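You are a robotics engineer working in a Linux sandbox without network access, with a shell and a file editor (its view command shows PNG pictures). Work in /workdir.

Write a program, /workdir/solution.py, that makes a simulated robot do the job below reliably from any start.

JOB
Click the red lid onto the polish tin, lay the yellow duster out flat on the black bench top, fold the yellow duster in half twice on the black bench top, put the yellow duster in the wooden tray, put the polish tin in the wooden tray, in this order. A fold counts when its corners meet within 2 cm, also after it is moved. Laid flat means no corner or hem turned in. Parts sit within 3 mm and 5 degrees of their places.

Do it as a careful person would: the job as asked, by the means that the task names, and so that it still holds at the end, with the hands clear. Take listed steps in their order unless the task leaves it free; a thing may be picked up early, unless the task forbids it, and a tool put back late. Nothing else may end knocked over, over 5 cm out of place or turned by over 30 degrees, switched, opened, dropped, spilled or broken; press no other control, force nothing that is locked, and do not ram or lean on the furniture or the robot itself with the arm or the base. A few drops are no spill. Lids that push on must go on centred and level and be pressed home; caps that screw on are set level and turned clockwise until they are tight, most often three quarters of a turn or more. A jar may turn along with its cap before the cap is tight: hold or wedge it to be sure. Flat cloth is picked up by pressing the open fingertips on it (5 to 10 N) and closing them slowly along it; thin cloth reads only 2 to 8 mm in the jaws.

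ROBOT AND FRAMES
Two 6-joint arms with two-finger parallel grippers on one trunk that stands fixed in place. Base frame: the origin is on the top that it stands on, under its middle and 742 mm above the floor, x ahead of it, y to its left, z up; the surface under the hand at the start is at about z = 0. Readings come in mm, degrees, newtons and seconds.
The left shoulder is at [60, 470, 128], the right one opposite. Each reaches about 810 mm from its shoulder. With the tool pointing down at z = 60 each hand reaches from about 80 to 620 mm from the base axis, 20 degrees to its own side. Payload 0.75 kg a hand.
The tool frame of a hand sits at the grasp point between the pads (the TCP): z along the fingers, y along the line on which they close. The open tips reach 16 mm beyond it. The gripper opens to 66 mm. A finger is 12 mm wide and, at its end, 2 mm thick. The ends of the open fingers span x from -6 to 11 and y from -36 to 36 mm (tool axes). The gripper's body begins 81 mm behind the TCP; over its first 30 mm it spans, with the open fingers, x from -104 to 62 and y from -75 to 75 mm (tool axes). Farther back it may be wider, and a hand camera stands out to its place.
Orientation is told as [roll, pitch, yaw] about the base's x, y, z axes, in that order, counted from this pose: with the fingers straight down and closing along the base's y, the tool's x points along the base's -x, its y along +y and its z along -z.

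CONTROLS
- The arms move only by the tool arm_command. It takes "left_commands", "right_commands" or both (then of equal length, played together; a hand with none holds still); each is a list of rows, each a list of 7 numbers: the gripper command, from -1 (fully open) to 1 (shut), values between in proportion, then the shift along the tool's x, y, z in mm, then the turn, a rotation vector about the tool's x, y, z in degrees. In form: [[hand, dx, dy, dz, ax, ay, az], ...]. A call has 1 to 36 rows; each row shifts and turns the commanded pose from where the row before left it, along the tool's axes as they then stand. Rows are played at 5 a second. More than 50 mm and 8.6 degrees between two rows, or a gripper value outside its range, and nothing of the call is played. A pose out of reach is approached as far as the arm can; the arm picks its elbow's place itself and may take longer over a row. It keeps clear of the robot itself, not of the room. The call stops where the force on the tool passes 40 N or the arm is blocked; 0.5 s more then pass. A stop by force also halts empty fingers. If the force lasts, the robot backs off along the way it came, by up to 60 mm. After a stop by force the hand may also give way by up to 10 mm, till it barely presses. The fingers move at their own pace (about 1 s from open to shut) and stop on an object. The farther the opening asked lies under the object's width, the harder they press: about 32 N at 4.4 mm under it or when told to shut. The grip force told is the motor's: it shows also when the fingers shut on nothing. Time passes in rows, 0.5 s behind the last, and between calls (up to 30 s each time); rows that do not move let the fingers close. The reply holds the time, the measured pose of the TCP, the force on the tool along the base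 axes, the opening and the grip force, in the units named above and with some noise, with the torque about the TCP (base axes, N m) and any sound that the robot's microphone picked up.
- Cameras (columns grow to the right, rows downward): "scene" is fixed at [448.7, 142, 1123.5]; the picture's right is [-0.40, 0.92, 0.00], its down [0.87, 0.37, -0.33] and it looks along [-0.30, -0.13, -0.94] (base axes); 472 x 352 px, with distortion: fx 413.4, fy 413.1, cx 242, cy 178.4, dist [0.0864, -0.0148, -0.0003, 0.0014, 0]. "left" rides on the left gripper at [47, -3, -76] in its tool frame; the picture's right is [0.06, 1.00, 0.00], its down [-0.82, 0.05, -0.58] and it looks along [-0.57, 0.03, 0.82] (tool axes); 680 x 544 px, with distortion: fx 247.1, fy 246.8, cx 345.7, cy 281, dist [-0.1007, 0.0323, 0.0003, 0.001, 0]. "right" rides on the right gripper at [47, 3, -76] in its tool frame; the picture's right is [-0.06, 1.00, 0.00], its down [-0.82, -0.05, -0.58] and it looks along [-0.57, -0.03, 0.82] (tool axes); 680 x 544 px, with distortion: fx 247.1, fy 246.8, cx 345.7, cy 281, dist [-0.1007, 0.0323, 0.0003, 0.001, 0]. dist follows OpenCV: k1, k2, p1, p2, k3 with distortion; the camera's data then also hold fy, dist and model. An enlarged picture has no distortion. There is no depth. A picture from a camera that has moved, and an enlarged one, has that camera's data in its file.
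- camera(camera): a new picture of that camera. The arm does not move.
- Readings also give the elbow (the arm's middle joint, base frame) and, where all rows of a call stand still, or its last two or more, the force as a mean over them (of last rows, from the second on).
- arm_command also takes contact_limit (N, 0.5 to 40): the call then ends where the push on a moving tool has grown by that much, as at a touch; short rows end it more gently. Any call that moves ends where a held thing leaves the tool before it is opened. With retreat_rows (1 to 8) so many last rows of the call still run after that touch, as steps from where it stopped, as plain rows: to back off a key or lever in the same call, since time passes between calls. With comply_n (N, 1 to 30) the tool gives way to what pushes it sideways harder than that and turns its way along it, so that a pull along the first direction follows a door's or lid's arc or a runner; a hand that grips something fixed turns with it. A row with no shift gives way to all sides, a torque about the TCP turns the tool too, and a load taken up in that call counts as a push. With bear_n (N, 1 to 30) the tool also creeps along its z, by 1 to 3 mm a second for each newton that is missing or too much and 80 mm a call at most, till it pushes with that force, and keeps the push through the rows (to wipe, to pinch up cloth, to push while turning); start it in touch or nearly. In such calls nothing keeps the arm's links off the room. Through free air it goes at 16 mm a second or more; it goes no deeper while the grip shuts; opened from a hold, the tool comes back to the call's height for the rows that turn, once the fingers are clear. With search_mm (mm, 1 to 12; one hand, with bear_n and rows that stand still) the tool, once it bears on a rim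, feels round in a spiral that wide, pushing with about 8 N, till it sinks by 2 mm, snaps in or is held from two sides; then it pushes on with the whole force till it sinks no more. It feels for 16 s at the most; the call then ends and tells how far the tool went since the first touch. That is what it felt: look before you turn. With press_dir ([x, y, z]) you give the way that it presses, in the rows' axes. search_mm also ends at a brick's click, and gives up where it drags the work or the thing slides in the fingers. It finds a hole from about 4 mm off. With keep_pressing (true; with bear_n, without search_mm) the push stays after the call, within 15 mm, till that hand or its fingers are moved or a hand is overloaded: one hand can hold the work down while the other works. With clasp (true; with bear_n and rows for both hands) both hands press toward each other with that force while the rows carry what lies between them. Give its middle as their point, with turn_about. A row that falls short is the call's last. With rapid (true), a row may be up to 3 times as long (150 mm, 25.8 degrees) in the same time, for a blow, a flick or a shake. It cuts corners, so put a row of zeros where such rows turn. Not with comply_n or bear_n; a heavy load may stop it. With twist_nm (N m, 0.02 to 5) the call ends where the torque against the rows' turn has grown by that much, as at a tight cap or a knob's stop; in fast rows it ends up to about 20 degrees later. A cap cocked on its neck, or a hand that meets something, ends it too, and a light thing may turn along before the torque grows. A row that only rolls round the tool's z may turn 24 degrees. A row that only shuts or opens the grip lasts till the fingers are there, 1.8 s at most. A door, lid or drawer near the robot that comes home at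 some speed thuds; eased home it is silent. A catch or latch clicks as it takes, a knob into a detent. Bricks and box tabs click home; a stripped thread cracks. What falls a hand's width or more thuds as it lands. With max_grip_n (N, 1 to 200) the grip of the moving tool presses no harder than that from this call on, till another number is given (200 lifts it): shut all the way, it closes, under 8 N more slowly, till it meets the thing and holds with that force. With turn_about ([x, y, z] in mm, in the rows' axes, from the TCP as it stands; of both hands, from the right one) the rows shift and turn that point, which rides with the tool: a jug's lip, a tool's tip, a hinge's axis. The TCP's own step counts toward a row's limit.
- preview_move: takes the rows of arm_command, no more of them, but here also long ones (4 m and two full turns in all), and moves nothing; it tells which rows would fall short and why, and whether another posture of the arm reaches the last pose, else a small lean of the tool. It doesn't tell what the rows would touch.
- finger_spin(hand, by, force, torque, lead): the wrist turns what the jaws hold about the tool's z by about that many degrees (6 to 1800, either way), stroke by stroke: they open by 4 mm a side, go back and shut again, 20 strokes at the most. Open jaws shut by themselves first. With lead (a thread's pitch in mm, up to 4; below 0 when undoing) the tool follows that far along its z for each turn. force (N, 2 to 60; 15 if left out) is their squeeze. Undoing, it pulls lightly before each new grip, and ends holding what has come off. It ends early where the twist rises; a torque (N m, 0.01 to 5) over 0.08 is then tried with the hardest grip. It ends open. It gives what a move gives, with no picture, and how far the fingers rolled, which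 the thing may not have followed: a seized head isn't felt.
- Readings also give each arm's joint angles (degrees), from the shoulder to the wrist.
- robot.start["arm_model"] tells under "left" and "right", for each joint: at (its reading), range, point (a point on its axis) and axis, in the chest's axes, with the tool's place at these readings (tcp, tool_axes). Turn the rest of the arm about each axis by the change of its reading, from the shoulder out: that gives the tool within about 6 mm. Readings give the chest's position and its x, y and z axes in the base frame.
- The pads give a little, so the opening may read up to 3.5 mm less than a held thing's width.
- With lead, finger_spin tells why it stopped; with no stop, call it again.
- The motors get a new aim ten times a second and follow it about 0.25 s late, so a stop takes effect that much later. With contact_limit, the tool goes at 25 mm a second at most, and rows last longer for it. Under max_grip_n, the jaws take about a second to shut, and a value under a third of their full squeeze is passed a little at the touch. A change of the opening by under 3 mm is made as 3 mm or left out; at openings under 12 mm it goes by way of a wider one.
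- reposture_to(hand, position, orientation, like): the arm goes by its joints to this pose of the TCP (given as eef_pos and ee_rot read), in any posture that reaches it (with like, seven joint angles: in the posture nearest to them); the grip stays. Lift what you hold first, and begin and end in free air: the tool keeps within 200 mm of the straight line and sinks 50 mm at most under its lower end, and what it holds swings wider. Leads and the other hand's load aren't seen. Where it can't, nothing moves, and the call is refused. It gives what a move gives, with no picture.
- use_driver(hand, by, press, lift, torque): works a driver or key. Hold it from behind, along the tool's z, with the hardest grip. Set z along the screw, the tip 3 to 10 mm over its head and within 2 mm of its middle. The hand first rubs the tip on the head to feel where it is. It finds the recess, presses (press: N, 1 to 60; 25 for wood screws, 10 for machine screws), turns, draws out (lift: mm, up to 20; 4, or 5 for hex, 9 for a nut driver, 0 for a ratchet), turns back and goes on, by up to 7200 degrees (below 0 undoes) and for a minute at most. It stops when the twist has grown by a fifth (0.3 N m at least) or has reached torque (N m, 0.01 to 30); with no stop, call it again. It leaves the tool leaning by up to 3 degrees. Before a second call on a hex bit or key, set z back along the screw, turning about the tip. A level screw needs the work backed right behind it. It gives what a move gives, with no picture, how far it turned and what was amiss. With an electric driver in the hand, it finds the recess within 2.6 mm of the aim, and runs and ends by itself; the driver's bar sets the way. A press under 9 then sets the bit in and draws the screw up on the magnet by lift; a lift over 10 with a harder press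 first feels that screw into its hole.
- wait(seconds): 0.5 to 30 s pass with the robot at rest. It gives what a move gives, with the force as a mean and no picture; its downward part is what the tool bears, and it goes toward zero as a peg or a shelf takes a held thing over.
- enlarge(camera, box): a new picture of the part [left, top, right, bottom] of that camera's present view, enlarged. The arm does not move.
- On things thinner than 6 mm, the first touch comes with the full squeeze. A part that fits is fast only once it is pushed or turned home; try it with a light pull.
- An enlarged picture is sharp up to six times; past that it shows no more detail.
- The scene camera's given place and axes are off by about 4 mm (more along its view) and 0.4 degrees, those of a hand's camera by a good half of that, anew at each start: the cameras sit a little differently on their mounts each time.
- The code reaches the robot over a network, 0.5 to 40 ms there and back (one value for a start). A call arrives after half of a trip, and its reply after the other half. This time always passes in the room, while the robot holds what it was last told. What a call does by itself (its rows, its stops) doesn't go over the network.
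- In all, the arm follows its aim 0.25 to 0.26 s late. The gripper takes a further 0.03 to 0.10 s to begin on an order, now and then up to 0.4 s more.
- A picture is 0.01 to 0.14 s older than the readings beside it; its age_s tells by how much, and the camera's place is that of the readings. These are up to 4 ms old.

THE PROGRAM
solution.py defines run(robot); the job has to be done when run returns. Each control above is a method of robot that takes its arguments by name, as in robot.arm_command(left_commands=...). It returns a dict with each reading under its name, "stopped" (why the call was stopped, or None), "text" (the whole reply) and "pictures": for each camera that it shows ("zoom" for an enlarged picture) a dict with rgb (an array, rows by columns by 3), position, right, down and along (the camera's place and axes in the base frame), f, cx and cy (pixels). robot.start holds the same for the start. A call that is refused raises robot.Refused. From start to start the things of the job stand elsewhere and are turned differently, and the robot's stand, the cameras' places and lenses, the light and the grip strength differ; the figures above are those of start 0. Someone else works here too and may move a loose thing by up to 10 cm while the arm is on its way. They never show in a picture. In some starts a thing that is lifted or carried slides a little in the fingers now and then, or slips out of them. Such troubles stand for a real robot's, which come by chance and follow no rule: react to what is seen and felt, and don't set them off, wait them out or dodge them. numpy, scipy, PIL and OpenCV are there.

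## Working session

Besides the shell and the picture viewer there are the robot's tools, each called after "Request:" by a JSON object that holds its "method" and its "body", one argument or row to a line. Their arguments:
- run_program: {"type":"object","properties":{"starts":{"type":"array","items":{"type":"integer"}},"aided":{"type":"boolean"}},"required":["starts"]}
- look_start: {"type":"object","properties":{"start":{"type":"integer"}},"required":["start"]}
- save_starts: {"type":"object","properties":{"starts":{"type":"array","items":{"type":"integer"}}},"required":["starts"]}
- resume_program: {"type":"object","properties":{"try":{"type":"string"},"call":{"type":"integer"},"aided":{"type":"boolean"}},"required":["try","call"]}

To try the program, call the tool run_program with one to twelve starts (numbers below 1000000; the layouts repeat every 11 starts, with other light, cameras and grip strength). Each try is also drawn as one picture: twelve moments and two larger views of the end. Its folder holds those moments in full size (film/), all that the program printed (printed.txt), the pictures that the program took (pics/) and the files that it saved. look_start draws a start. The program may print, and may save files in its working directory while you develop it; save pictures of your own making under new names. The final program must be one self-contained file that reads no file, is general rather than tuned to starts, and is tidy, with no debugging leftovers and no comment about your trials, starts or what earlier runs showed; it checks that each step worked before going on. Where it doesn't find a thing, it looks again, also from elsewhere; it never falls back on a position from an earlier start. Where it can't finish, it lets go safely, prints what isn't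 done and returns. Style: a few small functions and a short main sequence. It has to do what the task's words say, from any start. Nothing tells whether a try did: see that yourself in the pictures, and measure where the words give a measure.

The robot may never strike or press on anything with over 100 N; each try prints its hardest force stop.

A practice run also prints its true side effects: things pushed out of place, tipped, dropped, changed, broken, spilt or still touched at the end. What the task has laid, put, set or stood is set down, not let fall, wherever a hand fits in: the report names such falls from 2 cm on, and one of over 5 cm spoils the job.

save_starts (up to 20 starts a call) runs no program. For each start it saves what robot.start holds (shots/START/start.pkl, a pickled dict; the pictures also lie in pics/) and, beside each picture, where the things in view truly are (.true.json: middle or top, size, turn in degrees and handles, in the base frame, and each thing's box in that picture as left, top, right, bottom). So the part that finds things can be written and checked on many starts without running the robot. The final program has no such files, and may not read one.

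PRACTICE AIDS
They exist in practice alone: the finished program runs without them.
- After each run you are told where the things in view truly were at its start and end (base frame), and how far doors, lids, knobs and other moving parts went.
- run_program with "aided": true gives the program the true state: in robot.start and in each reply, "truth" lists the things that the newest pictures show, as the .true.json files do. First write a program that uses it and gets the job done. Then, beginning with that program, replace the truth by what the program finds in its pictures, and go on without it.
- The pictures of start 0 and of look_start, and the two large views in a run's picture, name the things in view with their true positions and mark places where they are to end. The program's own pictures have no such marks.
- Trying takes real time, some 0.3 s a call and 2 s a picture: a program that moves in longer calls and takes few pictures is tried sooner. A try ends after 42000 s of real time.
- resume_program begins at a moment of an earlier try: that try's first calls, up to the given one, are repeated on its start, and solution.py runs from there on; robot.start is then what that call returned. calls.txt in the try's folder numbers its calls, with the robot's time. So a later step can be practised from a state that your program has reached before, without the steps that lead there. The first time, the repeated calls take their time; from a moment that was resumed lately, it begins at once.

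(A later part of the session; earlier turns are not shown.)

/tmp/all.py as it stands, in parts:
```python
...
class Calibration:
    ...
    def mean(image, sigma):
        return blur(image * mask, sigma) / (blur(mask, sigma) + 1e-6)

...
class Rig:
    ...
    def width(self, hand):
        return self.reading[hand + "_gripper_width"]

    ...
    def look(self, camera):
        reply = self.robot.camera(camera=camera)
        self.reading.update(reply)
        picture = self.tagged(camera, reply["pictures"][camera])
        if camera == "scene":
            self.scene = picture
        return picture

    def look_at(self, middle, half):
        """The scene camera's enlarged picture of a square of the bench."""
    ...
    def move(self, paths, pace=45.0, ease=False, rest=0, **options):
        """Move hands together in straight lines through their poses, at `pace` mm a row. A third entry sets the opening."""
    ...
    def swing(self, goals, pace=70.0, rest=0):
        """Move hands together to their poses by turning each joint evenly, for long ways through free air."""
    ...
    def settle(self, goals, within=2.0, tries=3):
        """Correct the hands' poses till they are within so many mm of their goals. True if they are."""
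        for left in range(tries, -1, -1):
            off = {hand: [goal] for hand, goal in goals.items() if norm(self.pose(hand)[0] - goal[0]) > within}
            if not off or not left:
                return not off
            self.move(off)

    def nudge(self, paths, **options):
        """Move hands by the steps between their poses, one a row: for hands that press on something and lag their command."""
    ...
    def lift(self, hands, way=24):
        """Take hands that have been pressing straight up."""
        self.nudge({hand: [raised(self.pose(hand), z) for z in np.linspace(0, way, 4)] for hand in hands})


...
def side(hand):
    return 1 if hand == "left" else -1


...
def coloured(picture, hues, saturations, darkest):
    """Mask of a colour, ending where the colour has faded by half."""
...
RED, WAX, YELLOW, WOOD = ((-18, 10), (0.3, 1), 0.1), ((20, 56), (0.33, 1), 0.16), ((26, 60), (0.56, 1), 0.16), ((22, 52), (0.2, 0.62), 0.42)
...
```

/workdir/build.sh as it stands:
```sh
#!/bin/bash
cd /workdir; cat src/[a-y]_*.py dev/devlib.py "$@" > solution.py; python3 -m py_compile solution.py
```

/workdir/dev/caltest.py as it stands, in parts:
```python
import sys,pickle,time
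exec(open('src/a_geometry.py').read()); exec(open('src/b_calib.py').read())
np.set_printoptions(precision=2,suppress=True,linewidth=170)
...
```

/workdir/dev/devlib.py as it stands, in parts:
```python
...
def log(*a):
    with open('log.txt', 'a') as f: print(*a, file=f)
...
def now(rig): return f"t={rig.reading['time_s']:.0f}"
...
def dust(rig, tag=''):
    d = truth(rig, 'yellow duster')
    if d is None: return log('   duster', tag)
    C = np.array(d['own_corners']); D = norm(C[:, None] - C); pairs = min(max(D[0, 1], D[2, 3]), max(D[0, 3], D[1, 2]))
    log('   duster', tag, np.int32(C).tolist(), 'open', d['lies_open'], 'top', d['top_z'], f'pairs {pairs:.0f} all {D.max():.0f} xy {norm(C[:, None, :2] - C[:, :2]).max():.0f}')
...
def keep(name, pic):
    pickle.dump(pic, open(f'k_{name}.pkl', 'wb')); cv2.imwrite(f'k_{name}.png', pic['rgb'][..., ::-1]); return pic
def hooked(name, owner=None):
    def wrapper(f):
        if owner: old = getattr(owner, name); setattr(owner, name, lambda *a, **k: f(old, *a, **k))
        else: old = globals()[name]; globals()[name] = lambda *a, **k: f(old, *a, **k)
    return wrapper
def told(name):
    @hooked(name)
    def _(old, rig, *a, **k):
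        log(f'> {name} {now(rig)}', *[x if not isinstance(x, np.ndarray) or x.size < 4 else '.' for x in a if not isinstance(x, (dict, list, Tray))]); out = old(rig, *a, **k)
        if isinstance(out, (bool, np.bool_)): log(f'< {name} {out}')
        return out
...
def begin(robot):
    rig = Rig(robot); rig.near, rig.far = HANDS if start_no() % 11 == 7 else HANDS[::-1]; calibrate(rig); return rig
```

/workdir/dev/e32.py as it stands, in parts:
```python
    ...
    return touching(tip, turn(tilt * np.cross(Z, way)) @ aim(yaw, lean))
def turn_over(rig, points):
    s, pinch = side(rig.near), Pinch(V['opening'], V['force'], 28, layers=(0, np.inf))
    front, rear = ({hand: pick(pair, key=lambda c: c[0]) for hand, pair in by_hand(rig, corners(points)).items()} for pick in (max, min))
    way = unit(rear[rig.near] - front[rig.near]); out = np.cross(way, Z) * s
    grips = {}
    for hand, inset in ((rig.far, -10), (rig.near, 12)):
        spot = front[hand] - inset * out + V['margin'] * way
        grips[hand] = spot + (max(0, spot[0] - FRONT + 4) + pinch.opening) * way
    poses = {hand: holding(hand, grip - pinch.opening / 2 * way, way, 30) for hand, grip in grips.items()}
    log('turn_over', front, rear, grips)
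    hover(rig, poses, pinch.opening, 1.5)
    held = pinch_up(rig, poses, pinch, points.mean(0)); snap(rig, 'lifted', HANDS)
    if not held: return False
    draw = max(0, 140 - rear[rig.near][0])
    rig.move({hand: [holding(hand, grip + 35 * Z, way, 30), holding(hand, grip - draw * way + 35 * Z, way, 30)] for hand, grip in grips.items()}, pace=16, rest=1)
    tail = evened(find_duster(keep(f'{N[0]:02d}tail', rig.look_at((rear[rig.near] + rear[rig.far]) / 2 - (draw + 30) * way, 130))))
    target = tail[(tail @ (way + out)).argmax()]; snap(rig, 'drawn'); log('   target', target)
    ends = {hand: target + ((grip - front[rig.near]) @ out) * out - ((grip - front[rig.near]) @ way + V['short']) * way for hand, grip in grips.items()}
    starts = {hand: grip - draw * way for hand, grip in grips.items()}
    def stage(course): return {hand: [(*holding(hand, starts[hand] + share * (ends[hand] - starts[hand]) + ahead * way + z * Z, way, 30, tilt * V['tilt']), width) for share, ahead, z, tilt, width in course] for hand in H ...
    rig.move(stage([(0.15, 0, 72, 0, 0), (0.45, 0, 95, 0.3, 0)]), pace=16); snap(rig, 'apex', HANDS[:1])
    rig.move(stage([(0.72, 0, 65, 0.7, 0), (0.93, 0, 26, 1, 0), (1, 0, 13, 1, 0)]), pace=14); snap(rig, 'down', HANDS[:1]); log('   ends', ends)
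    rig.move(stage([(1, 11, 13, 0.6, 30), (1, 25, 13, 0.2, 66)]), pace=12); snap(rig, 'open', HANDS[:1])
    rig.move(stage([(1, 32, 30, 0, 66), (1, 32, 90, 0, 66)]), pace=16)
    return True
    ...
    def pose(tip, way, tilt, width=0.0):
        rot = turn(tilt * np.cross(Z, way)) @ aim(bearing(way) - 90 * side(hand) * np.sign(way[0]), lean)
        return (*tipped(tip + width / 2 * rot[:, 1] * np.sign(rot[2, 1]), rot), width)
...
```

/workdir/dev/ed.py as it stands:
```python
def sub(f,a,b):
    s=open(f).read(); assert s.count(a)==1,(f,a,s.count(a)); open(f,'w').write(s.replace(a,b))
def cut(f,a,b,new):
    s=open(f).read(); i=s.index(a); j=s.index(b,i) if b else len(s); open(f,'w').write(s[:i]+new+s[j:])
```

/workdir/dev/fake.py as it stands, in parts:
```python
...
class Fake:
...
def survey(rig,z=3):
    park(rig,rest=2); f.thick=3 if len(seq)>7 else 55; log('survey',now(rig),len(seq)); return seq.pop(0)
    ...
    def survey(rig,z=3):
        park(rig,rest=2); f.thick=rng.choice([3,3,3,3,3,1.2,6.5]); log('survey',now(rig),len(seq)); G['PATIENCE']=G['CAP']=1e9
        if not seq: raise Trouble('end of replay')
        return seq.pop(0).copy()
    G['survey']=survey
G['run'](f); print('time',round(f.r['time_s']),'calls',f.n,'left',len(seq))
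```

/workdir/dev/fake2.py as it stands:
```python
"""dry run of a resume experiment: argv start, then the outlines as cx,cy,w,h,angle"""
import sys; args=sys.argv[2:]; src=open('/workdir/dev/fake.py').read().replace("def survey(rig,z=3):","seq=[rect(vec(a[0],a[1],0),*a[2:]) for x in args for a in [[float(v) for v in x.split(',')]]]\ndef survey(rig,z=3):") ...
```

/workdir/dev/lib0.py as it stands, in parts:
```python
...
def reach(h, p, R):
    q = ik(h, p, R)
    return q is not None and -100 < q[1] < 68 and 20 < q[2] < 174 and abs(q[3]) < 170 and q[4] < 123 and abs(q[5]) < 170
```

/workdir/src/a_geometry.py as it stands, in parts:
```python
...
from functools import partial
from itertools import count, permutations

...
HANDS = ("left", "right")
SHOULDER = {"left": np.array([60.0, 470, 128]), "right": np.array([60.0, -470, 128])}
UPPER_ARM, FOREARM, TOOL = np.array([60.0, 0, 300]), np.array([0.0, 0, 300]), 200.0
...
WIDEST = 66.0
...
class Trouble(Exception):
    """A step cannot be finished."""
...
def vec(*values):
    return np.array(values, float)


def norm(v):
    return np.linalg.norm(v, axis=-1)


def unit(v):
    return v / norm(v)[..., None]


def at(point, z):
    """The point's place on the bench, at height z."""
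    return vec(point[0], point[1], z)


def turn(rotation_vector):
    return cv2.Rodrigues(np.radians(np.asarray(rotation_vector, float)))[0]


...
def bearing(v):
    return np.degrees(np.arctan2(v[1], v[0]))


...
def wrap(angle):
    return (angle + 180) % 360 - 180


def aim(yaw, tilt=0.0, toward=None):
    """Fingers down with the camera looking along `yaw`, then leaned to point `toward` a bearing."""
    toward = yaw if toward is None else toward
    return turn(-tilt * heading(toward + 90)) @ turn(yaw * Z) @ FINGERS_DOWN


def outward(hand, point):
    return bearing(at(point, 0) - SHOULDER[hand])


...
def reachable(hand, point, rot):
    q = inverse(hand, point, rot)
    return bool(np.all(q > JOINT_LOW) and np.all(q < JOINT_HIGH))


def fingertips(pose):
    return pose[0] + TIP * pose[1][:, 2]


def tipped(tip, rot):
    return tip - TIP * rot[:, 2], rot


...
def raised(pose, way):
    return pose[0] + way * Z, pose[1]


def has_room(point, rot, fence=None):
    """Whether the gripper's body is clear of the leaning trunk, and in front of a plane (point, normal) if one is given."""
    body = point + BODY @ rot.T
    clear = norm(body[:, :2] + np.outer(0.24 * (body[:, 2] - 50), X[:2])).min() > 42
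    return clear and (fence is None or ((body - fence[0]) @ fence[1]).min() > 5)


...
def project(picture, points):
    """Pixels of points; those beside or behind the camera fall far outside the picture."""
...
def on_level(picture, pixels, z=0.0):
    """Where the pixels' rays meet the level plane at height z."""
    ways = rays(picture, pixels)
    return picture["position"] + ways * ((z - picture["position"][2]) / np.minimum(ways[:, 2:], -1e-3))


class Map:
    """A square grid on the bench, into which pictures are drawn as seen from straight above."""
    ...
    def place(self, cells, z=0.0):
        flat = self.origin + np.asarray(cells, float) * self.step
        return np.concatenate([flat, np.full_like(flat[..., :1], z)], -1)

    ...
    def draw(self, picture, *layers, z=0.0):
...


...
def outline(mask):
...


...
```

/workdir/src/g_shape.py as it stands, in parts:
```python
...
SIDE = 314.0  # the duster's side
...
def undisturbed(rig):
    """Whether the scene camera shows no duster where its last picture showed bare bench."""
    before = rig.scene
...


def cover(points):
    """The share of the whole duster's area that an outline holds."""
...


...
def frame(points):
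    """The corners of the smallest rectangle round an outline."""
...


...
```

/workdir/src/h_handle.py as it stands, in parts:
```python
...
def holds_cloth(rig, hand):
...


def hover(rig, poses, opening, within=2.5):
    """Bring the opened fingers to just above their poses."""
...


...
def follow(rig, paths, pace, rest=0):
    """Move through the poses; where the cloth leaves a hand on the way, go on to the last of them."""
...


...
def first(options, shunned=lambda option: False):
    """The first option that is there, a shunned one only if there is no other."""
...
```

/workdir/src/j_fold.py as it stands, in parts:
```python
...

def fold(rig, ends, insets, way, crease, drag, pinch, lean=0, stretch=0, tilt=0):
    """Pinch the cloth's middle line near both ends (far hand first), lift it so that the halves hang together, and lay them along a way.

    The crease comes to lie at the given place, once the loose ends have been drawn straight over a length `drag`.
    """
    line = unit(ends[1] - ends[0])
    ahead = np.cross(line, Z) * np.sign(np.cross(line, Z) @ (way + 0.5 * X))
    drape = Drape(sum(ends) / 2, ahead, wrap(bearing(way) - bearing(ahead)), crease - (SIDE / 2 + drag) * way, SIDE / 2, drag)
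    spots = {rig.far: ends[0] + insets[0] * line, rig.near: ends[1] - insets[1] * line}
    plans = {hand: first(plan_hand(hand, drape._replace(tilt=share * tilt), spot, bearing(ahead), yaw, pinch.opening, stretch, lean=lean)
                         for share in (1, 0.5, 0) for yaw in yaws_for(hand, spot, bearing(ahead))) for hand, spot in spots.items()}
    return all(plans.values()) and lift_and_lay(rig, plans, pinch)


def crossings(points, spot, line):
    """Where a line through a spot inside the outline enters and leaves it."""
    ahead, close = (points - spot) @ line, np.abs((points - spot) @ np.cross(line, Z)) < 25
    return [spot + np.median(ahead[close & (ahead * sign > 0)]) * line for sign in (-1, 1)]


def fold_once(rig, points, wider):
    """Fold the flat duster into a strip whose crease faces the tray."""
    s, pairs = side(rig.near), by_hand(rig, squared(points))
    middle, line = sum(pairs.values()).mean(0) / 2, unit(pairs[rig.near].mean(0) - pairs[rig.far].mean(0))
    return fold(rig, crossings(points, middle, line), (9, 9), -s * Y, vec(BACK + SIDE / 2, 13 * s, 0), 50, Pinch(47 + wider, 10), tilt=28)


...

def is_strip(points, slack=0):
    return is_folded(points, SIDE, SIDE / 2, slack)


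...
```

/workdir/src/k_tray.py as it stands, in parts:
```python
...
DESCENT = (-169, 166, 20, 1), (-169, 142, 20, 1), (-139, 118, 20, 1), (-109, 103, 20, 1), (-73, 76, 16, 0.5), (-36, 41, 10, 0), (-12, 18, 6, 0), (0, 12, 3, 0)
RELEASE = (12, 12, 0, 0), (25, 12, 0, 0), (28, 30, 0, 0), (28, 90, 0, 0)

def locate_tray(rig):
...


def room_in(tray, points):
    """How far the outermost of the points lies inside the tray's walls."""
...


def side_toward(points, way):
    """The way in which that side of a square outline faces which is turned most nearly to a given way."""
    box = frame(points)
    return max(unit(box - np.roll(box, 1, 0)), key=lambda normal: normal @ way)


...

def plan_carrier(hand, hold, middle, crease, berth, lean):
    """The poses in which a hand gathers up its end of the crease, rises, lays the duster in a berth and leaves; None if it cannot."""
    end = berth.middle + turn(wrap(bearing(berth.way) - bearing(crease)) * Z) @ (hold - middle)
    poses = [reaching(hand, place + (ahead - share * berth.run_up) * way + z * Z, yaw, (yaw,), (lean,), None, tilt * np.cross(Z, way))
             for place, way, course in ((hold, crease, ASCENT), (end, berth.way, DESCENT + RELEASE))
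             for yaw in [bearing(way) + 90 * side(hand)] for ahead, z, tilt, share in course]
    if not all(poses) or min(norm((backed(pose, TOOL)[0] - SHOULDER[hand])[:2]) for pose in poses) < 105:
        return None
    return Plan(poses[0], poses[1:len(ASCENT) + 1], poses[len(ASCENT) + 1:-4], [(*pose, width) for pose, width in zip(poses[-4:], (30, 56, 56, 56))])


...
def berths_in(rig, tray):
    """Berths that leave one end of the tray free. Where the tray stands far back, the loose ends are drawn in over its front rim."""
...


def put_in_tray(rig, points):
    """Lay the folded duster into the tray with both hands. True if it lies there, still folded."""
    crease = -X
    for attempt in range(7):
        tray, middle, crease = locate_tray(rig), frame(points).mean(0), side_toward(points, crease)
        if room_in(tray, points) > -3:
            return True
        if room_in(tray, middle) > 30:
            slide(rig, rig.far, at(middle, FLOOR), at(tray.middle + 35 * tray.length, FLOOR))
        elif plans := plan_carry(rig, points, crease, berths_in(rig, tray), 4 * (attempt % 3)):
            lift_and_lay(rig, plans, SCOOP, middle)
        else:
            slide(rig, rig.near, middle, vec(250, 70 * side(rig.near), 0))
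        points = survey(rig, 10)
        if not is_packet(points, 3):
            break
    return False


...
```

```bash
cd /workdir && git mv 2>/dev/null; mv src/l_main.py src/m_main.py; mv src/k_tray.py src/l_tray.py; mv src/j_fold.py src/k_fold.py; cat > src/j_edge.py <<'E'


# ---------------------------------------------------------------- taking the duster by its faces, at the bench's front

LIP = 24.0  # how far the duster is slid over the front, so that a finger gets under it
# The way of that finger's tip: how far beyond the front, how high, and the opening.
SHOVEL = (50, 60, 66), (45, -17, 66), (7, -17, 66), (7, 4, 66), (-1, 12, 66), (-1, 12, 44), (-1, 12, 22), (-1, 12, 0)
# Its way when a hem is let go: how far ahead, how high, the hand's tilt, and the opening.
RELEASE = (-2, 15, -22, 22), (-4, 19, -10, 44), (-6, 36, 0, 56), (-6, 90, 0, 56)
Station = namedtuple("Station", "tip way tilt opening", defaults=[0.0])  # of a hand's front fingertip, tilted outward along a way


def find_front(rig):
    """The x at which the dark bench ends ahead of the robot; None if it does not end within easy reach."""
    picture, grid = rig.look_at(vec(400, 0, 0), 110), Map((400, 0), 60, 0.5)
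    shade, bare = grid.draw(picture, np.float32(picture["rgb"].min(2)), np.float32(~coloured(picture, *YELLOW)))
    rise = np.diff(gaussian_filter1d(np.median(shade * bare + 50 * (1 - bare), axis=0), 3))
    edge = grid.place((rise.argmax() + 0.5, grid.size / 2))
    return min(edge[0], on_level(picture, project(picture, edge), -28)[0, 0]) if rise.max() > 3 else None


def crossings(points, spot, line):
    """Where a line through a spot inside the outline enters and leaves it."""
    ahead, close = (points - spot) @ line, np.abs((points - spot) @ np.cross(line, Z)) < 25
    return [spot + np.median(ahead[close & (ahead * sign > 0)]) * line for sign in (-1, 1)]


def side_toward(points, way):
    """The way in which that side of a rectangular outline faces which is turned most nearly to a given way."""
    box = frame(points)
    return max(unit(box - np.roll(box, 1, 0)), key=lambda normal: normal @ way)


def slide(rig, hand, start, goal, twist=0.0):
    """Press the open fingers on the folded duster and slide it to a goal, turning it by an angle. True if it was still there."""
    yaw, steps = outward(hand, goal) - twist / 2, int(max(norm(goal - start) / 12, abs(twist) / 7)) + 2
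    path = [tipped(start + share * (goal - start) + 4 * Z, aim(yaw + share * twist)) for share in np.r_[0, 0, 0, 0, np.linspace(0, 1, steps), 1]]
    if not (reachable(hand, *path[0]) and reachable(hand, *path[-1])):
        raise Trouble("the folded duster is out of reach")
    hover(rig, {hand: raised(path[0], 8)}, WIDEST, 6)
    there = undisturbed(rig)
    if there:
        rig.move({hand: [path[0]]}, pace=8)
        landed = at(rig.pose(hand)[0] - path[0][0], 0)
        rig.nudge({hand: path}, bear_n=5, keep_pressing=True)
        point, rot = rig.pose(hand)
        rig.nudge({hand: [(point, rot)] + [(at(path[-1][0] + landed, point[2]), rot)] * 2}, bear_n=5)
    rig.lift([hand], 60)
    return there


def bring_to_front(rig, points, way, lane=None):
    """Slide the folded duster till the side that faces along a way juts out over the front, at y = lane if given. Its outline."""
    for _ in range(5):
        way, middle = side_toward(points, way), frame(points).mean(0)
        edge, twist = crossings(points, middle, way)[1], -bearing(way)
        goal = vec(rig.front + LIP, middle[1] if lane is None else lane, 0)
        if abs(edge[0] - goal[0]) < 4.5 and abs(edge[1] - goal[1]) < 12 and abs(twist) < 3.5:
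            break
        if slide(rig, rig.near, edge - 78 * way, goal - 78 * X, twist):
            way = X
        points = survey(rig, 6)
    return points


def holds_at_front(rig, points):
    """For each hand, the place on the bench's front where it takes the duster, and how far that is from the duster's side."""
    way, holds = side_toward(points, X), {}
    inner = crossings(points, frame(points).mean(0), way)[1] - 32 * way
    for hand, inset in ((rig.far, 22), (rig.near, 26)):
        out = np.cross(Z, way) * side(hand)
        spot = crossings(points, inner, out)[1] - inset * out
        holds[hand] = spot + (rig.front - spot[0]) / way[0] * way
    return holds


def shovelling(hold, tilt):
    return [Station(hold + vec(beyond, 0, z), X, tilt, opening) for beyond, z, opening in SHOVEL]


def letting_go(end, way):
    return [Station(end + ahead * way + z * Z, way, tilt, opening) for ahead, z, tilt, opening in RELEASE]


def posed(hand, station, lean):
    """The pose and opening of a hand at a station, where it leans away from the other hand."""
    rot = turn(station.tilt * np.cross(Z, station.way)) @ aim(bearing(station.way) - 90 * side(hand), lean)
    return *tipped(station.tip - station.opening / 2 * rot[:, 1] * np.sign(rot[:, 1] @ station.way), rot), station.opening


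def within_reach(hand, point, rot):
    """Whether a pose is reached with the wrist neither close to the shoulder nor at full stretch."""
    wrist = point - TOOL * rot[:, 2] - SHOULDER[hand]
    return norm(wrist[:2]) > 105 and norm(wrist) < 598 and has_room(point, rot) and reachable(hand, point, rot)


def plan_courses(rig, courses):
    """The poses in which both hands pass their stations, leaning as evenly as they can; None if they cannot."""
    leans = [[lean for lean in range(11, 54, 3) if all(within_reach(hand, *posed(hand, station, lean)[:2]) for station in courses[hand])] for hand in HANDS]
    pair = min((pair for pair in product(*leans) if sum(pair) > 60), key=lambda pair: max(pair) + 0.1 * sum(pair), default=None)
    return pair and {hand: [posed(hand, station, lean) for station in courses[hand]] for hand, lean in zip(HANDS, pair)}


def part(plans, start, stop=None):
    return {hand: poses[start:stop] for hand, poses in plans.items()}


def take_by_faces(rig, plans):
    """Bring a finger of each hand up under the jutting duster, and shut the hands. True if both hold it; else they let go again."""
    rig.swing({hand: poses[0] for hand, poses in plans.items()})
    rig.move(part(plans, 1, 2), pace=20, ease=True)
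    rig.settle({hand: poses[1] for hand, poses in plans.items()})
    if undisturbed(rig) and rig.move(part(plans, 2, 3), pace=10) and rig.move(part(plans, 3, 5), pace=7):
        rig.move(part(plans, 5, len(SHOVEL)), pace=6, rest=2)
        if all(holds_cloth(rig, hand) for hand in HANDS):
            return True
    rig.move({hand: [(rig.pose(hand)[0] + vec(4, 0, 0), rig.pose(hand)[1], 30)] * 2 + [poses[1], poses[0]] for hand, poses in plans.items()}, pace=14)
    return False
E
python3 - <<'E'
import sys; sys.path.insert(0,'dev')
from ed import *
sub('src/a_geometry.py','count, permutations','count, permutations, product')
cut('src/k_fold.py','def crossings','def fold_once','')
sub('src/k_fold.py','def is_strip(','''def turn_over(rig, points):
    """Take the strip's front end by its faces and lay it on the rear end. True if both hands held it."""
    points = bring_to_front(rig, points, X)
    way, courses = side_toward(points, X), {}
    for hand, hold in holds_at_front(rig, points).items():
        rear = crossings(points, hold - 100 * way, way)[0]
        start = hold + 7 * X
        end = rear + (SIDE - (start - rear) @ way) * way
        arc = [Station(start + share * (end - start) + z * Z, way, tilt) for share, z, tilt in ARC]
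        courses[hand] = shovelling(hold, 45) + arc + letting_go(end, way)
    plans = plan_courses(rig, courses)
    if not (plans and take_by_faces(rig, plans)):
        return False
    follow(rig, part(plans, len(SHOVEL), -len(RELEASE)), 16)
    rig.settle({hand: poses[-len(RELEASE) - 1] for hand, poses in plans.items()}, 2.5, 1)
    rig.move(part(plans, -len(RELEASE)), pace=12)
    return True


def is_strip(''')
sub('src/k_fold.py','def fold(rig,','''# The way of the fingertips that lay one end of the strip on the other: the share of the way, how high, and the hands' tilt.
ARC = (0.1, 50, 36), (0.3, 85, 20), (0.5, 95, 4), (0.72, 70, -14), (0.93, 27, -30), (1, 13, -30)


def fold(rig,''')
f='src/l_tray.py'
cut(f,'def side_toward','def plan_carrier','')
sub(f,'RELEASE = (12, 12, 0, 0)','LEAVING = (12, 12, 0, 0)')
sub(f,'DESCENT + RELEASE','DESCENT + LEAVING')
sub(f,'def put_in_tray','''def lane_beside(rig, tray):
    """The y at which the folded duster lies at the bench's front: as far toward the tray as leaves room between them."""
    square = [vec(rig.front + LIP - behind, aside, 0) for behind in range(0, 157, 26) for aside in (-78, 78)]
    return next(y for y in np.arange(30, -400, -5) * side(rig.far) if max(room_in(tray, point + y * Y) for point in square) < -22)


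# The way of the fingertips that hold the crease: how far ahead of where they take it or leave it, how high, their tilt, the share of the run-up.
HOIST = (-5, 50, 36), (-40, 120, 14), (-70, 176, 0)
LOWER = (165, 172, -20, 1), (165, 148, -20, 1), (135, 122, -20, 1), (105, 103, -22, 1), (70, 76, -24, 0.5), (34, 41, -27, 0), (12, 20, -30, 0), (0, 13, -30, 0)


def carry_by_faces(rig, points, tray):
    """Take the folded duster by the crease that juts out over the front, and lay it in the tray. True if both hands held it."""
    way, middle, holds = side_toward(points, X), frame(points).mean(0), holds_at_front(rig, points)

    def course(hold, berth, tilt, share):
        offset = turn(wrap(bearing(-berth.way) - bearing(way)) * Z) @ (hold + 7 * X - middle)
        end = berth.middle + offset - 2 * (offset @ berth.way) * berth.way
        return (shovelling(hold, tilt) + [Station(hold + vec(ahead, 0, z), X, angle) for ahead, z, angle in HOIST]
                + [Station(end - (ahead + early * berth.run_up) * berth.way + z * Z, -berth.way, share * angle) for ahead, z, angle, early in LOWER]
                + [station._replace(tilt=share * station.tilt) for station in letting_go(end, -berth.way)])

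    plans = first(plan_courses(rig, {hand: course(hold, berth, tilt, share) for hand, hold in holds.items()})
                  for tilt in (45, 40, 35) for share in (1, 0.6, 0.2) for berth in berths_in(rig, tray))
    if not (plans and take_by_faces(rig, plans)):
        return False
    hung = len(SHOVEL) + len(HOIST) + 1
    follow(rig, part(plans, len(SHOVEL), hung), 28, rest=3)
    follow(rig, part(plans, hung, -len(RELEASE)), 24)
    rig.move(part(plans, -len(RELEASE)), pace=12)
    return True


def put_in_tray''')
E
cat > dev/e33.py <<'E'
CAP = 1e9
def snap(rig, tag, cameras=(), half=170):
    for c in cameras: keep(f'{N[0]:02d}{tag}_{c}', rig.look(c))
    if cameras: keep(f'{N[0]:02d}{tag}_zoom', rig.look_at(at(rig.pose('left')[0] + rig.pose('right')[0], 0) / 2, half))
    rig.look('scene'); dust(rig, f"{tag} {now(rig)} tips {[np.round(fingertips(rig.pose(h)), 1).tolist() for h in HANDS]} w={[rig.width(h) for h in HANDS]}")
for name in 'slide turn_over carry_by_faces take_by_faces'.split(): told(name)
S = dict(k=0)
@hooked('part')
def _(old, plans, start, stop=None):
    S['k'] = (start, stop); return old(plans, start, stop)
@hooked('move', Rig)
def _(old, rig, paths, *a, **k):
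    tag, S['k'] = S['k'], 0; out = old(rig, paths, *a, **k)
    names = {(2, 3): 'a_under', (3, 5): 'b_raised', (5, 8): 'c_shut', (8, -4): 'e_down', (8, 12): 'd_hang', (12, -4): 'e_down'}
    if tag in names: log('   goal', [np.round(fingertips(p[-1][:2]), 1).tolist() for p in (paths[h] for h in HANDS)]); snap(rig, names[tag], HANDS)
    return out
@hooked('plan_courses')
def _(old, rig, courses):
    out = old(rig, courses)
    if out: log('   plan', {h: (c[0].tilt, c[-5].tilt, round(np.degrees(np.arcsin(abs(out[h][0][1][1, 2])))), c[4].tip, c[-5].tip) for h, c in courses.items()})
    return out
def run(robot):
    rig = begin(robot); log('T', time.time()); rig.front = find_front(rig) or 406; log('front', rig.front)
    points = survey(rig, 6); crease = -X
    if cover(points) > 0.4:
        turn_over(rig, points); points = survey(rig, 6); crease = X
    if cover(points) < 0.3:
        tray = locate_tray(rig)
        points = bring_to_front(rig, points, crease, lane_beside(rig, tray))
        carry_by_faces(rig, points, tray); survey(rig, 10)
    log('T', time.time())
E
./build.sh dev/cached.py dev/e33.py && for n in 11 12 13 14 15 16 17 19 9 10; do echo == $n; SEQ="[rect(vec(233,92*s,0),312,155,2),rect(vec(278,92*s,0),312,155,1),rect(vec(200,90*s,0),157,157,-2),rect(vec(355,lane_beside(type('R',(),dict(far='left',front=410)),tray),0),157,157,-1)]" python3 - $n <<'E'
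import sys,re
src=open('/workdir/dev/fake.py').read().replace("G['run'](f)","G['find_front']=lambda rig:410.0\nG['run'](f)")
exec(src)
E
grep -E "plan|^<" /tmp/dry_start$n/log.txt | cut -c1-250; done
```

```text
== 11
call 15 t 24.2 left LIMIT [299.  -23.9  53.5] [ -61.6   23.1  111.  -137.    10.5  172.4] [ -59.9   22.5  109.1 -110.8   10.9  144.8]
call 15 t 24.2 left LIMIT [292.8 -24.   44.7] [ -63.3   24.   112.7 -160.3   12.2 -163. ] [ -61.6   23.1  111.  -137.    10.5  172.4]
call 15 t 24.2 left LIMIT [286.6 -24.1  35.9] [ -65.    25.1  114.1 -176.    15.4 -146.1] [ -63.3   24.   112.7 -160.3   12.2 -163. ]
call 15 t 24.2 left LIMIT [281.9 -24.2  28.9] [ -65.6   25.9  114.7 -178.2   16.7 -144.3] [ -65.    25.1  114.1 -176.    15.4 -146.1]
call 15 t 24.2 left LIMIT [277.2 -24.2  21.9] [ -66.3   26.7  115.1  179.9   18.  -142.9] [ -65.6   25.9  114.7 -178.2   16.7 -144.3]
call 16 t 29.5 left LIMIT [271.7 -24.3  21.2] [ -65.9   26.3  114.9 -171.5   16.  -154. ] [ -66.3   26.7  115.1  179.9   18.  -142.9]
call 16 t 29.5 left LIMIT [262.5 -24.5  22. ] [ -64.9   25.5  114.1 -146.6   13.8  176.2] [ -65.6   26.   114.6 -160.7   14.7 -167.4]
time 75 calls 34 left 8
< slide True
   plan {'left': (45, -30, 50, array([409. , -34.2,  12. ]), array([282.6, -36.4,  13. ])), 'right': (45, -30, 20, array([ 409. , -141.2,   12. ]), array([ 142.8, -145.9,   13. ]))}
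< take_by_faces True
< turn_over True
< slide True
   plan {'left': (45, -30, 29, array([409. ,  85.5,  12. ]), array([129.6, 266. ,  19. ])), 'right': (45, -30, 41, array([409. , -23.5,  12. ]), array([139.1, 157.4,  19. ]))}
< take_by_faces True
< carry_by_faces True
== 12
call 15 t 24.2 left LIMIT [299.  -23.9  53.5] [ -61.6   23.1  111.  -137.    10.5  172.4] [ -59.9   22.5  109.1 -110.8   10.9  144.8]
call 15 t 24.2 left LIMIT [292.8 -24.   44.7] [ -63.3   24.   112.7 -160.3   12.2 -163. ] [ -61.6   23.1  111.  -137.    10.5  172.4]
call 15 t 24.2 left LIMIT [286.6 -24.1  35.9] [ -65.    25.1  114.1 -176.    15.4 -146.1] [ -63.3   24.   112.7 -160.3   12.2 -163. ]
call 15 t 24.2 left LIMIT [281.9 -24.2  28.9] [ -65.6   25.9  114.7 -178.2   16.7 -144.3] [ -65.    25.1  114.1 -176.    15.4 -146.1]
call 15 t 24.2 left LIMIT [277.2 -24.2  21.9] [ -66.3   26.7  115.1  179.9   18.  -142.9] [ -65.6   25.9  114.7 -178.2   16.7 -144.3]
call 16 t 29.5 left LIMIT [271.7 -24.3  21.2] [ -65.9   26.3  114.9 -171.5   16.  -154. ] [ -66.3   26.7  115.1  179.9   18.  -142.9]
call 16 t 29.5 left LIMIT [262.5 -24.5  22. ] [ -64.9   25.5  114.1 -146.6   13.8  176.2] [ -65.6   26.   114.6 -160.7   14.7 -167.4]
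time 76 calls 34 left 8
< slide True
   plan {'left': (45, -30, 50, array([409. , -34.2,  12. ]), array([282.6, -36.4,  13. ])), 'right': (45, -30, 20, array([ 409. , -141.2,   12. ]), array([ 142.8, -145.9,   13. ]))}
< take_by_faces True
< turn_over True
< slide True
   plan {'left': (35, -6.0, 20, array([409. ,  85.5,  12. ]), array([103.7, 288.8,  19. ])), 'right': (35, -6.0, 41, array([409. , -23.5,  12. ]), array([ 90.5, 180.6,  19. ]))}
< take_by_faces True
< carry_by_faces True
== 13
call 15 t 24.2 left LIMIT [299.  -23.9  53.5] [ -61.6   23.1  111.  -137.    10.5  172.4] [ -59.9   22.5  109.1 -110.8   10.9  144.8]
call 15 t 24.2 left LIMIT [292.8 -24.   44.7] [ -63.3   24.   112.7 -160.3   12.2 -163. ] [ -61.6   23.1  111.  -137.    10.5  172.4]
call 15 t 24.2 left LIMIT [286.6 -24.1  35.9] [ -65.    25.1  114.1 -176.    15.4 -146.1] [ -63.3   24.   112.7 -160.3   12.2 -163. ]
call 15 t 24.2 left LIMIT [281.9 -24.2  28.9] [ -65.6   25.9  114.7 -178.2   16.7 -144.3] [ -65.    25.1  114.1 -176.    15.4 -146.1]
call 15 t 24.2 left LIMIT [277.2 -24.2  21.9] [ -66.3   26.7  115.1  179.9   18.  -142.9] [ -65.6   25.9  114.7 -178.2   16.7 -144.3]
call 16 t 29.5 left LIMIT [271.7 -24.3  21.2] [ -65.9   26.3  114.9 -171.5   16.  -154. ] [ -66.3   26.7  115.1  179.9   18.  -142.9]
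call 16 t 29.5 left LIMIT [262.5 -24.5  22. ] [ -64.9   25.5  114.1 -146.6   13.8  176.2] [ -65.6   26.   114.6 -160.7   14.7 -167.4]
time 75 calls 34 left 8
< slide True
   plan {'left': (45, -30, 50, array([409. , -34.2,  12. ]), array([282.6, -36.4,  13. ])), 'right': (45, -30, 20, array([ 409. , -141.2,   12. ]), array([ 142.8, -145.9,   13. ]))}
< take_by_faces True
< turn_over True
< slide True
   plan {'left': (45, -18.0, 35, array([409. ,  50.5,  12. ]), array([182.5, 285.9,  19. ])), 'right': (45, -18.0, 35, array([409. , -58.5,  12. ]), array([150.6, 181.6,  19. ]))}
< take_by_faces True
< carry_by_faces True
== 14
call 15 t 24.0 left LIMIT [299.  -23.9  53.5] [ -61.6   23.1  111.  -137.    10.5  172.4] [ -59.9   22.5  109.1 -110.8   10.9  144.8]
call 15 t 24.0 left LIMIT [292.8 -24.   44.7] [ -63.3   24.   112.7 -160.3   12.2 -163. ] [ -61.6   23.1  111.  -137.    10.5  172.4]
call 15 t 24.0 left LIMIT [286.6 -24.1  35.9] [ -65.    25.1  114.1 -176.    15.4 -146.1] [ -63.3   24.   112.7 -160.3   12.2 -163. ]
call 15 t 24.0 left LIMIT [281.9 -24.2  28.9] [ -65.6   25.9  114.7 -178.2   16.7 -144.3] [ -65.    25.1  114.1 -176.    15.4 -146.1]
call 15 t 24.0 left LIMIT [277.2 -24.2  21.9] [ -66.3   26.7  115.1  179.9   18.  -142.9] [ -65.6   25.9  114.7 -178.2   16.7 -144.3]
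call 16 t 29.3 left LIMIT [271.7 -24.3  21.2] [ -65.9   26.3  114.9 -171.5   16.  -154. ] [ -66.3   26.7  115.1  179.9   18.  -142.9]
call 16 t 29.3 left LIMIT [262.5 -24.5  22. ] [ -64.9   25.5  114.1 -146.6   13.8  176.2] [ -65.6   26.   114.6 -160.7   14.7 -167.4]
time 51 calls 25 left 8
< slide True
   plan {'left': (45, -30, 50, array([409. , -34.2,  12. ]), array([282.6, -36.4,  13. ])), 'right': (45, -30, 20, array([ 409. , -141.2,   12. ]), array([ 142.8, -145.9,   13. ]))}
< take_by_faces True
< turn_over True
< slide True
< carry_by_faces False
== 15
call 15 t 23.8 left LIMIT [299.  -23.9  53.5] [ -61.6   23.1  111.  -137.    10.5  172.4] [ -59.9   22.5  109.1 -110.8   10.9  144.8]
call 15 t 23.8 left LIMIT [292.8 -24.   44.7] [ -63.3   24.   112.7 -160.3   12.2 -163. ] [ -61.6   23.1  111.  -137.    10.5  172.4]
call 15 t 23.8 left LIMIT [286.6 -24.1  35.9] [ -65.    25.1  114.1 -176.    15.4 -146.1] [ -63.3   24.   112.7 -160.3   12.2 -163. ]
call 15 t 23.8 left LIMIT [281.9 -24.2  28.9] [ -65.6   25.9  114.7 -178.2   16.7 -144.3] [ -65.    25.1  114.1 -176.    15.4 -146.1]
call 15 t 23.8 left LIMIT [277.2 -24.2  21.9] [ -66.3   26.7  115.1  179.9   18.  -142.9] [ -65.6   25.9  114.7 -178.2   16.7 -144.3]
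call 16 t 29.1 left LIMIT [271.7 -24.3  21.2] [ -65.9   26.3  114.9 -171.5   16.  -154. ] [ -66.3   26.7  115.1  179.9   18.  -142.9]
call 16 t 29.1 left LIMIT [262.5 -24.5  22. ] [ -64.9   25.5  114.1 -146.6   13.8  176.2] [ -65.6   26.   114.6 -160.7   14.7 -167.4]
call 32 t 64.1 left LIMIT [169.6 234.7  29.9] [ -51.3  -14.6  167.3 -131.8   24.3  177.1] [ -47.4  -15.5  165.3 -120.6   24.1  168.7]
time 74 calls 34 left 8
< slide True
   plan {'left': (45, -30, 50, array([409. , -34.2,  12. ]), array([282.6, -36.4,  13. ])), 'right': (45, -30, 20, array([ 409. , -141.2,   12. ]), array([ 142.8, -145.9,   13. ]))}
< take_by_faces True
< turn_over True
< slide True
   plan {'left': (45, -18.0, 44, array([409. ,   5.5,  12. ]), array([172.3, 223.4,  19. ])), 'right': (45, -18.0, 26, array([ 409. , -103.5,   12. ]), array([162.8, 114.8,  19. ]))}
< take_by_faces True
< carry_by_faces True
== 16
call 15 t 24.0 left LIMIT [299.  -23.9  53.5] [ -61.6   23.1  111.  -137.    10.5  172.4] [ -59.9   22.5  109.1 -110.8   10.9  144.8]
call 15 t 24.0 left LIMIT [292.8 -24.   44.7] [ -63.3   24.   112.7 -160.3   12.2 -163. ] [ -61.6   23.1  111.  -137.    10.5  172.4]
call 15 t 24.0 left LIMIT [286.6 -24.1  35.9] [ -65.    25.1  114.1 -176.    15.4 -146.1] [ -63.3   24.   112.7 -160.3   12.2 -163. ]
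call 15 t 24.0 left LIMIT [281.9 -24.2  28.9] [ -65.6   25.9  114.7 -178.2   16.7 -144.3] [ -65.    25.1  114.1 -176.    15.4 -146.1]
call 15 t 24.0 left LIMIT [277.2 -24.2  21.9] [ -66.3   26.7  115.1  179.9   18.  -142.9] [ -65.6   25.9  114.7 -178.2   16.7 -144.3]
call 16 t 29.3 left LIMIT [271.7 -24.3  21.2] [ -65.9   26.3  114.9 -171.5   16.  -154. ] [ -66.3   26.7  115.1  179.9   18.  -142.9]
call 16 t 29.3 left LIMIT [262.5 -24.5  22. ] [ -64.9   25.5  114.1 -146.6   13.8  176.2] [ -65.6   26.   114.6 -160.7   14.7 -167.4]
call 32 t 65.1 right LIMIT [143.3 146.4  35.4] [ 82.1  35.6  92.1 -26.9  -1.7 -12. ] [ 80.5  35.2  90.   58.7   3.3 -97.4]
call 33 t 68.4 right LIMIT [126.8 141.1  27.7] [ 83.1  35.4  93.3 -68.2  -2.3  32.8] [ 83.4  35.6  93.7   6.   -3.2 -44. ]
call 33 t 68.4 right LIMIT [121.6 139.4  27. ] [  82.7   35.2   92.9 -105.5   -4.9   72.8] [ 83.1  35.4  93.3 -68.2  -2.3  32.8]
time 76 calls 34 left 8
< slide True
   plan {'left': (45, -30, 50, array([409. , -34.2,  12. ]), array([282.6, -36.4,  13. ])), 'right': (45, -30, 20, array([ 409. , -141.2,   12. ]), array([ 142.8, -145.9,   13. ]))}
< take_by_faces True
< turn_over True
< slide True
   plan {'left': (45, -30, 29, array([409. ,  85.5,  12. ]), array([101.6, 259.8,  19. ])), 'right': (45, -30, 47, array([409. , -23.5,  12. ]), array([133.5, 155.5,  19. ]))}
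< take_by_faces True
< carry_by_faces True
== 17
call 15 t 24.0 left LIMIT [299.  -23.9  53.5] [ -61.6   23.1  111.  -137.    10.5  172.4] [ -59.9   22.5  109.1 -110.8   10.9  144.8]
call 15 t 24.0 left LIMIT [292.8 -24.   44.7] [ -63.3   24.   112.7 -160.3   12.2 -163. ] [ -61.6   23.1  111.  -137.    10.5  172.4]
call 15 t 24.0 left LIMIT [286.6 -24.1  35.9] [ -65.    25.1  114.1 -176.    15.4 -146.1] [ -63.3   24.   112.7 -160.3   12.2 -163. ]
call 15 t 24.0 left LIMIT [281.9 -24.2  28.9] [ -65.6   25.9  114.7 -178.2   16.7 -144.3] [ -65.    25.1  114.1 -176.    15.4 -146.1]
call 15 t 24.0 left LIMIT [277.2 -24.2  21.9] [ -66.3   26.7  115.1  179.9   18.  -142.9] [ -65.6   25.9  114.7 -178.2   16.7 -144.3]
call 16 t 29.3 left LIMIT [271.7 -24.3  21.2] [ -65.9   26.3  114.9 -171.5   16.  -154. ] [ -66.3   26.7  115.1  179.9   18.  -142.9]
call 16 t 29.3 left LIMIT [262.5 -24.5  22. ] [ -64.9   25.5  114.1 -146.6   13.8  176.2] [ -65.6   26.   114.6 -160.7   14.7 -167.4]
time 76 calls 34 left 8
< slide True
   plan {'left': (45, -30, 50, array([409. , -34.2,  12. ]), array([282.6, -36.4,  13. ])), 'right': (45, -30, 20, array([ 409. , -141.2,   12. ]), array([ 142.8, -145.9,   13. ]))}
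< take_by_faces True
< turn_over True
< slide True
   plan {'left': (35, -30, 20, array([409. ,  85.5,  12. ]), array([ 77.9, 284.1,  19. ])), 'right': (35, -30, 41, array([409. , -23.5,  12. ]), array([ 57.1, 177.1,  19. ]))}
< take_by_faces True
< carry_by_faces True
== 19
call 15 t 24.0 left LIMIT [299.  -23.9  53.5] [ -61.6   23.1  111.  -137.    10.5  172.4] [ -59.9   22.5  109.1 -110.8   10.9  144.8]
call 15 t 24.0 left LIMIT [292.8 -24.   44.7] [ -63.3   24.   112.7 -160.3   12.2 -163. ] [ -61.6   23.1  111.  -137.    10.5  172.4]
call 15 t 24.0 left LIMIT [286.6 -24.1  35.9] [ -65.    25.1  114.1 -176.    15.4 -146.1] [ -63.3   24.   112.7 -160.3   12.2 -163. ]
call 15 t 24.0 left LIMIT [281.9 -24.2  28.9] [ -65.6   25.9  114.7 -178.2   16.7 -144.3] [ -65.    25.1  114.1 -176.    15.4 -146.1]
call 15 t 24.0 left LIMIT [277.2 -24.2  21.9] [ -66.3   26.7  115.1  179.9   18.  -142.9] [ -65.6   25.9  114.7 -178.2   16.7 -144.3]
call 16 t 29.3 left LIMIT [271.7 -24.3  21.2] [ -65.9   26.3  114.9 -171.5   16.  -154. ] [ -66.3   26.7  115.1  179.9   18.  -142.9]
call 16 t 29.3 left LIMIT [262.5 -24.5  22. ] [ -64.9   25.5  114.1 -146.6   13.8  176.2] [ -65.6   26.   114.6 -160.7   14.7 -167.4]
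time 51 calls 25 left 8
< slide True
   plan {'left': (45, -30, 50, array([409. , -34.2,  12. ]), array([282.6, -36.4,  13. ])), 'right': (45, -30, 20, array([ 409. , -141.2,   12. ]), array([ 142.8, -145.9,   13. ]))}
< take_by_faces True
< turn_over True
< slide True
< carry_by_faces False
== 9
call 15 t 25.4 left LIMIT [299.  -23.9  53.5] [ -61.6   23.1  111.  -137.    10.5  172.4] [ -59.9   22.5  109.1 -110.8   10.9  144.8]
call 15 t 25.4 left LIMIT [292.8 -24.   44.7] [ -63.3   24.   112.7 -160.3   12.2 -163. ] [ -61.6   23.1  111.  -137.    10.5  172.4]
call 15 t 25.4 left LIMIT [286.6 -24.1  35.9] [ -65.    25.1  114.1 -176.    15.4 -146.1] [ -63.3   24.   112.7 -160.3   12.2 -163. ]
call 15 t 25.4 left LIMIT [281.9 -24.2  28.9] [ -65.6   25.9  114.7 -178.2   16.7 -144.3] [ -65.    25.1  114.1 -176.    15.4 -146.1]
call 15 t 25.4 left LIMIT [277.2 -24.2  21.9] [ -66.3   26.7  115.1  179.9   18.  -142.9] [ -65.6   25.9  114.7 -178.2   16.7 -144.3]
call 16 t 30.7 left LIMIT [271.7 -24.3  21.2] [ -65.9   26.3  114.9 -171.5   16.  -154. ] [ -66.3   26.7  115.1  179.9   18.  -142.9]
call 16 t 30.7 left LIMIT [262.5 -24.5  22. ] [ -64.9   25.5  114.1 -146.6   13.8  176.2] [ -65.6   26.   114.6 -160.7   14.7 -167.4]
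call 32 t 66.3 right LIMIT [185.1 140.9  34.9] [ 77.4  36.   93.1 148.6   6.1 172.1] [  75.8   35.5   91.   110.9    5.6 -150. ]
call 33 t 69.4 right LIMIT [168.1 136.6  27.2] [  78.5   35.8   94.3  137.5    6.4 -173.3] [ 78.8  36.1  94.7 163.4   7.2 158.1]
time 76 calls 34 left 8
< slide True
   plan {'left': (45, -30, 50, array([409. , -34.2,  12. ]), array([282.6, -36.4,  13. ])), 'right': (45, -30, 20, array([ 409. , -141.2,   12. ]), array([ 142.8, -145.9,   13. ]))}
< take_by_faces True
< turn_over True
< slide True
   plan {'left': (45, -30, 32, array([409. ,  75.5,  12. ]), array([150.9, 257.3,  19. ])), 'right': (45, -30, 50, array([409. , -33.5,  12. ]), array([175.4, 151.1,  19. ]))}
< take_by_faces True
< carry_by_faces True
== 10
call 15 t 24.0 left LIMIT [299.  -23.9  53.5] [ -61.6   23.1  111.  -137.    10.5  172.4] [ -59.9   22.5  109.1 -110.8   10.9  144.8]
call 15 t 24.0 left LIMIT [292.8 -24.   44.7] [ -63.3   24.   112.7 -160.3   12.2 -163. ] [ -61.6   23.1  111.  -137.    10.5  172.4]
call 15 t 24.0 left LIMIT [286.6 -24.1  35.9] [ -65.    25.1  114.1 -176.    15.4 -146.1] [ -63.3   24.   112.7 -160.3   12.2 -163. ]
call 15 t 24.0 left LIMIT [281.9 -24.2  28.9] [ -65.6   25.9  114.7 -178.2   16.7 -144.3] [ -65.    25.1  114.1 -176.    15.4 -146.1]
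call 15 t 24.0 left LIMIT [277.2 -24.2  21.9] [ -66.3   26.7  115.1  179.9   18.  -142.9] [ -65.6   25.9  114.7 -178.2   16.7 -144.3]
call 16 t 29.3 left LIMIT [271.7 -24.3  21.2] [ -65.9   26.3  114.9 -171.5   16.  -154. ] [ -66.3   26.7  115.1  179.9   18.  -142.9]
call 16 t 29.3 left LIMIT [262.5 -24.5  22. ] [ -64.9   25.5  114.1 -146.6   13.8  176.2] [ -65.6   26.   114.6 -160.7   14.7 -167.4]
call 32 t 64.9 right LIMIT [177.2 174.7  45.5] [ 80.9  39.8  82.9 -64.4   4.3  31.6] [ 79.3  39.2  81.1 -21.2   4.9 -11.3]
call 33 t 68.0 right LIMIT [143.4 170.   26.4] [ 83.2  40.2  84.9 -55.7   2.6  29.5] [ 83.6  40.5  85.1 -92.1   4.7  63. ]
call 33 t 68.0 right LIMIT [139.6 169.5  28. ] [ 82.7  39.9  84.5  10.    3.4 -33.5] [ 83.2  40.2  84.9 -55.7   2.6  29.5]
time 75 calls 34 left 8
< slide True
   plan {'left': (45, -30, 50, array([409. , -34.2,  12. ]), array([282.6, -36.4,  13. ])), 'right': (45, -30, 20, array([ 409. , -141.2,   12. ]), array([ 142.8, -145.9,   13. ]))}
< take_by_faces True
< turn_over True
< slide True
   plan {'left': (35, -30, 20, array([409. ,  85.5,  12. ]), array([144.3, 292.6,  19. ])), 'right': (35, -30, 50, array([409. , -23.5,  12. ]), array([157.6, 184.4,  19. ]))}
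< take_by_faces True
< carry_by_faces True
```

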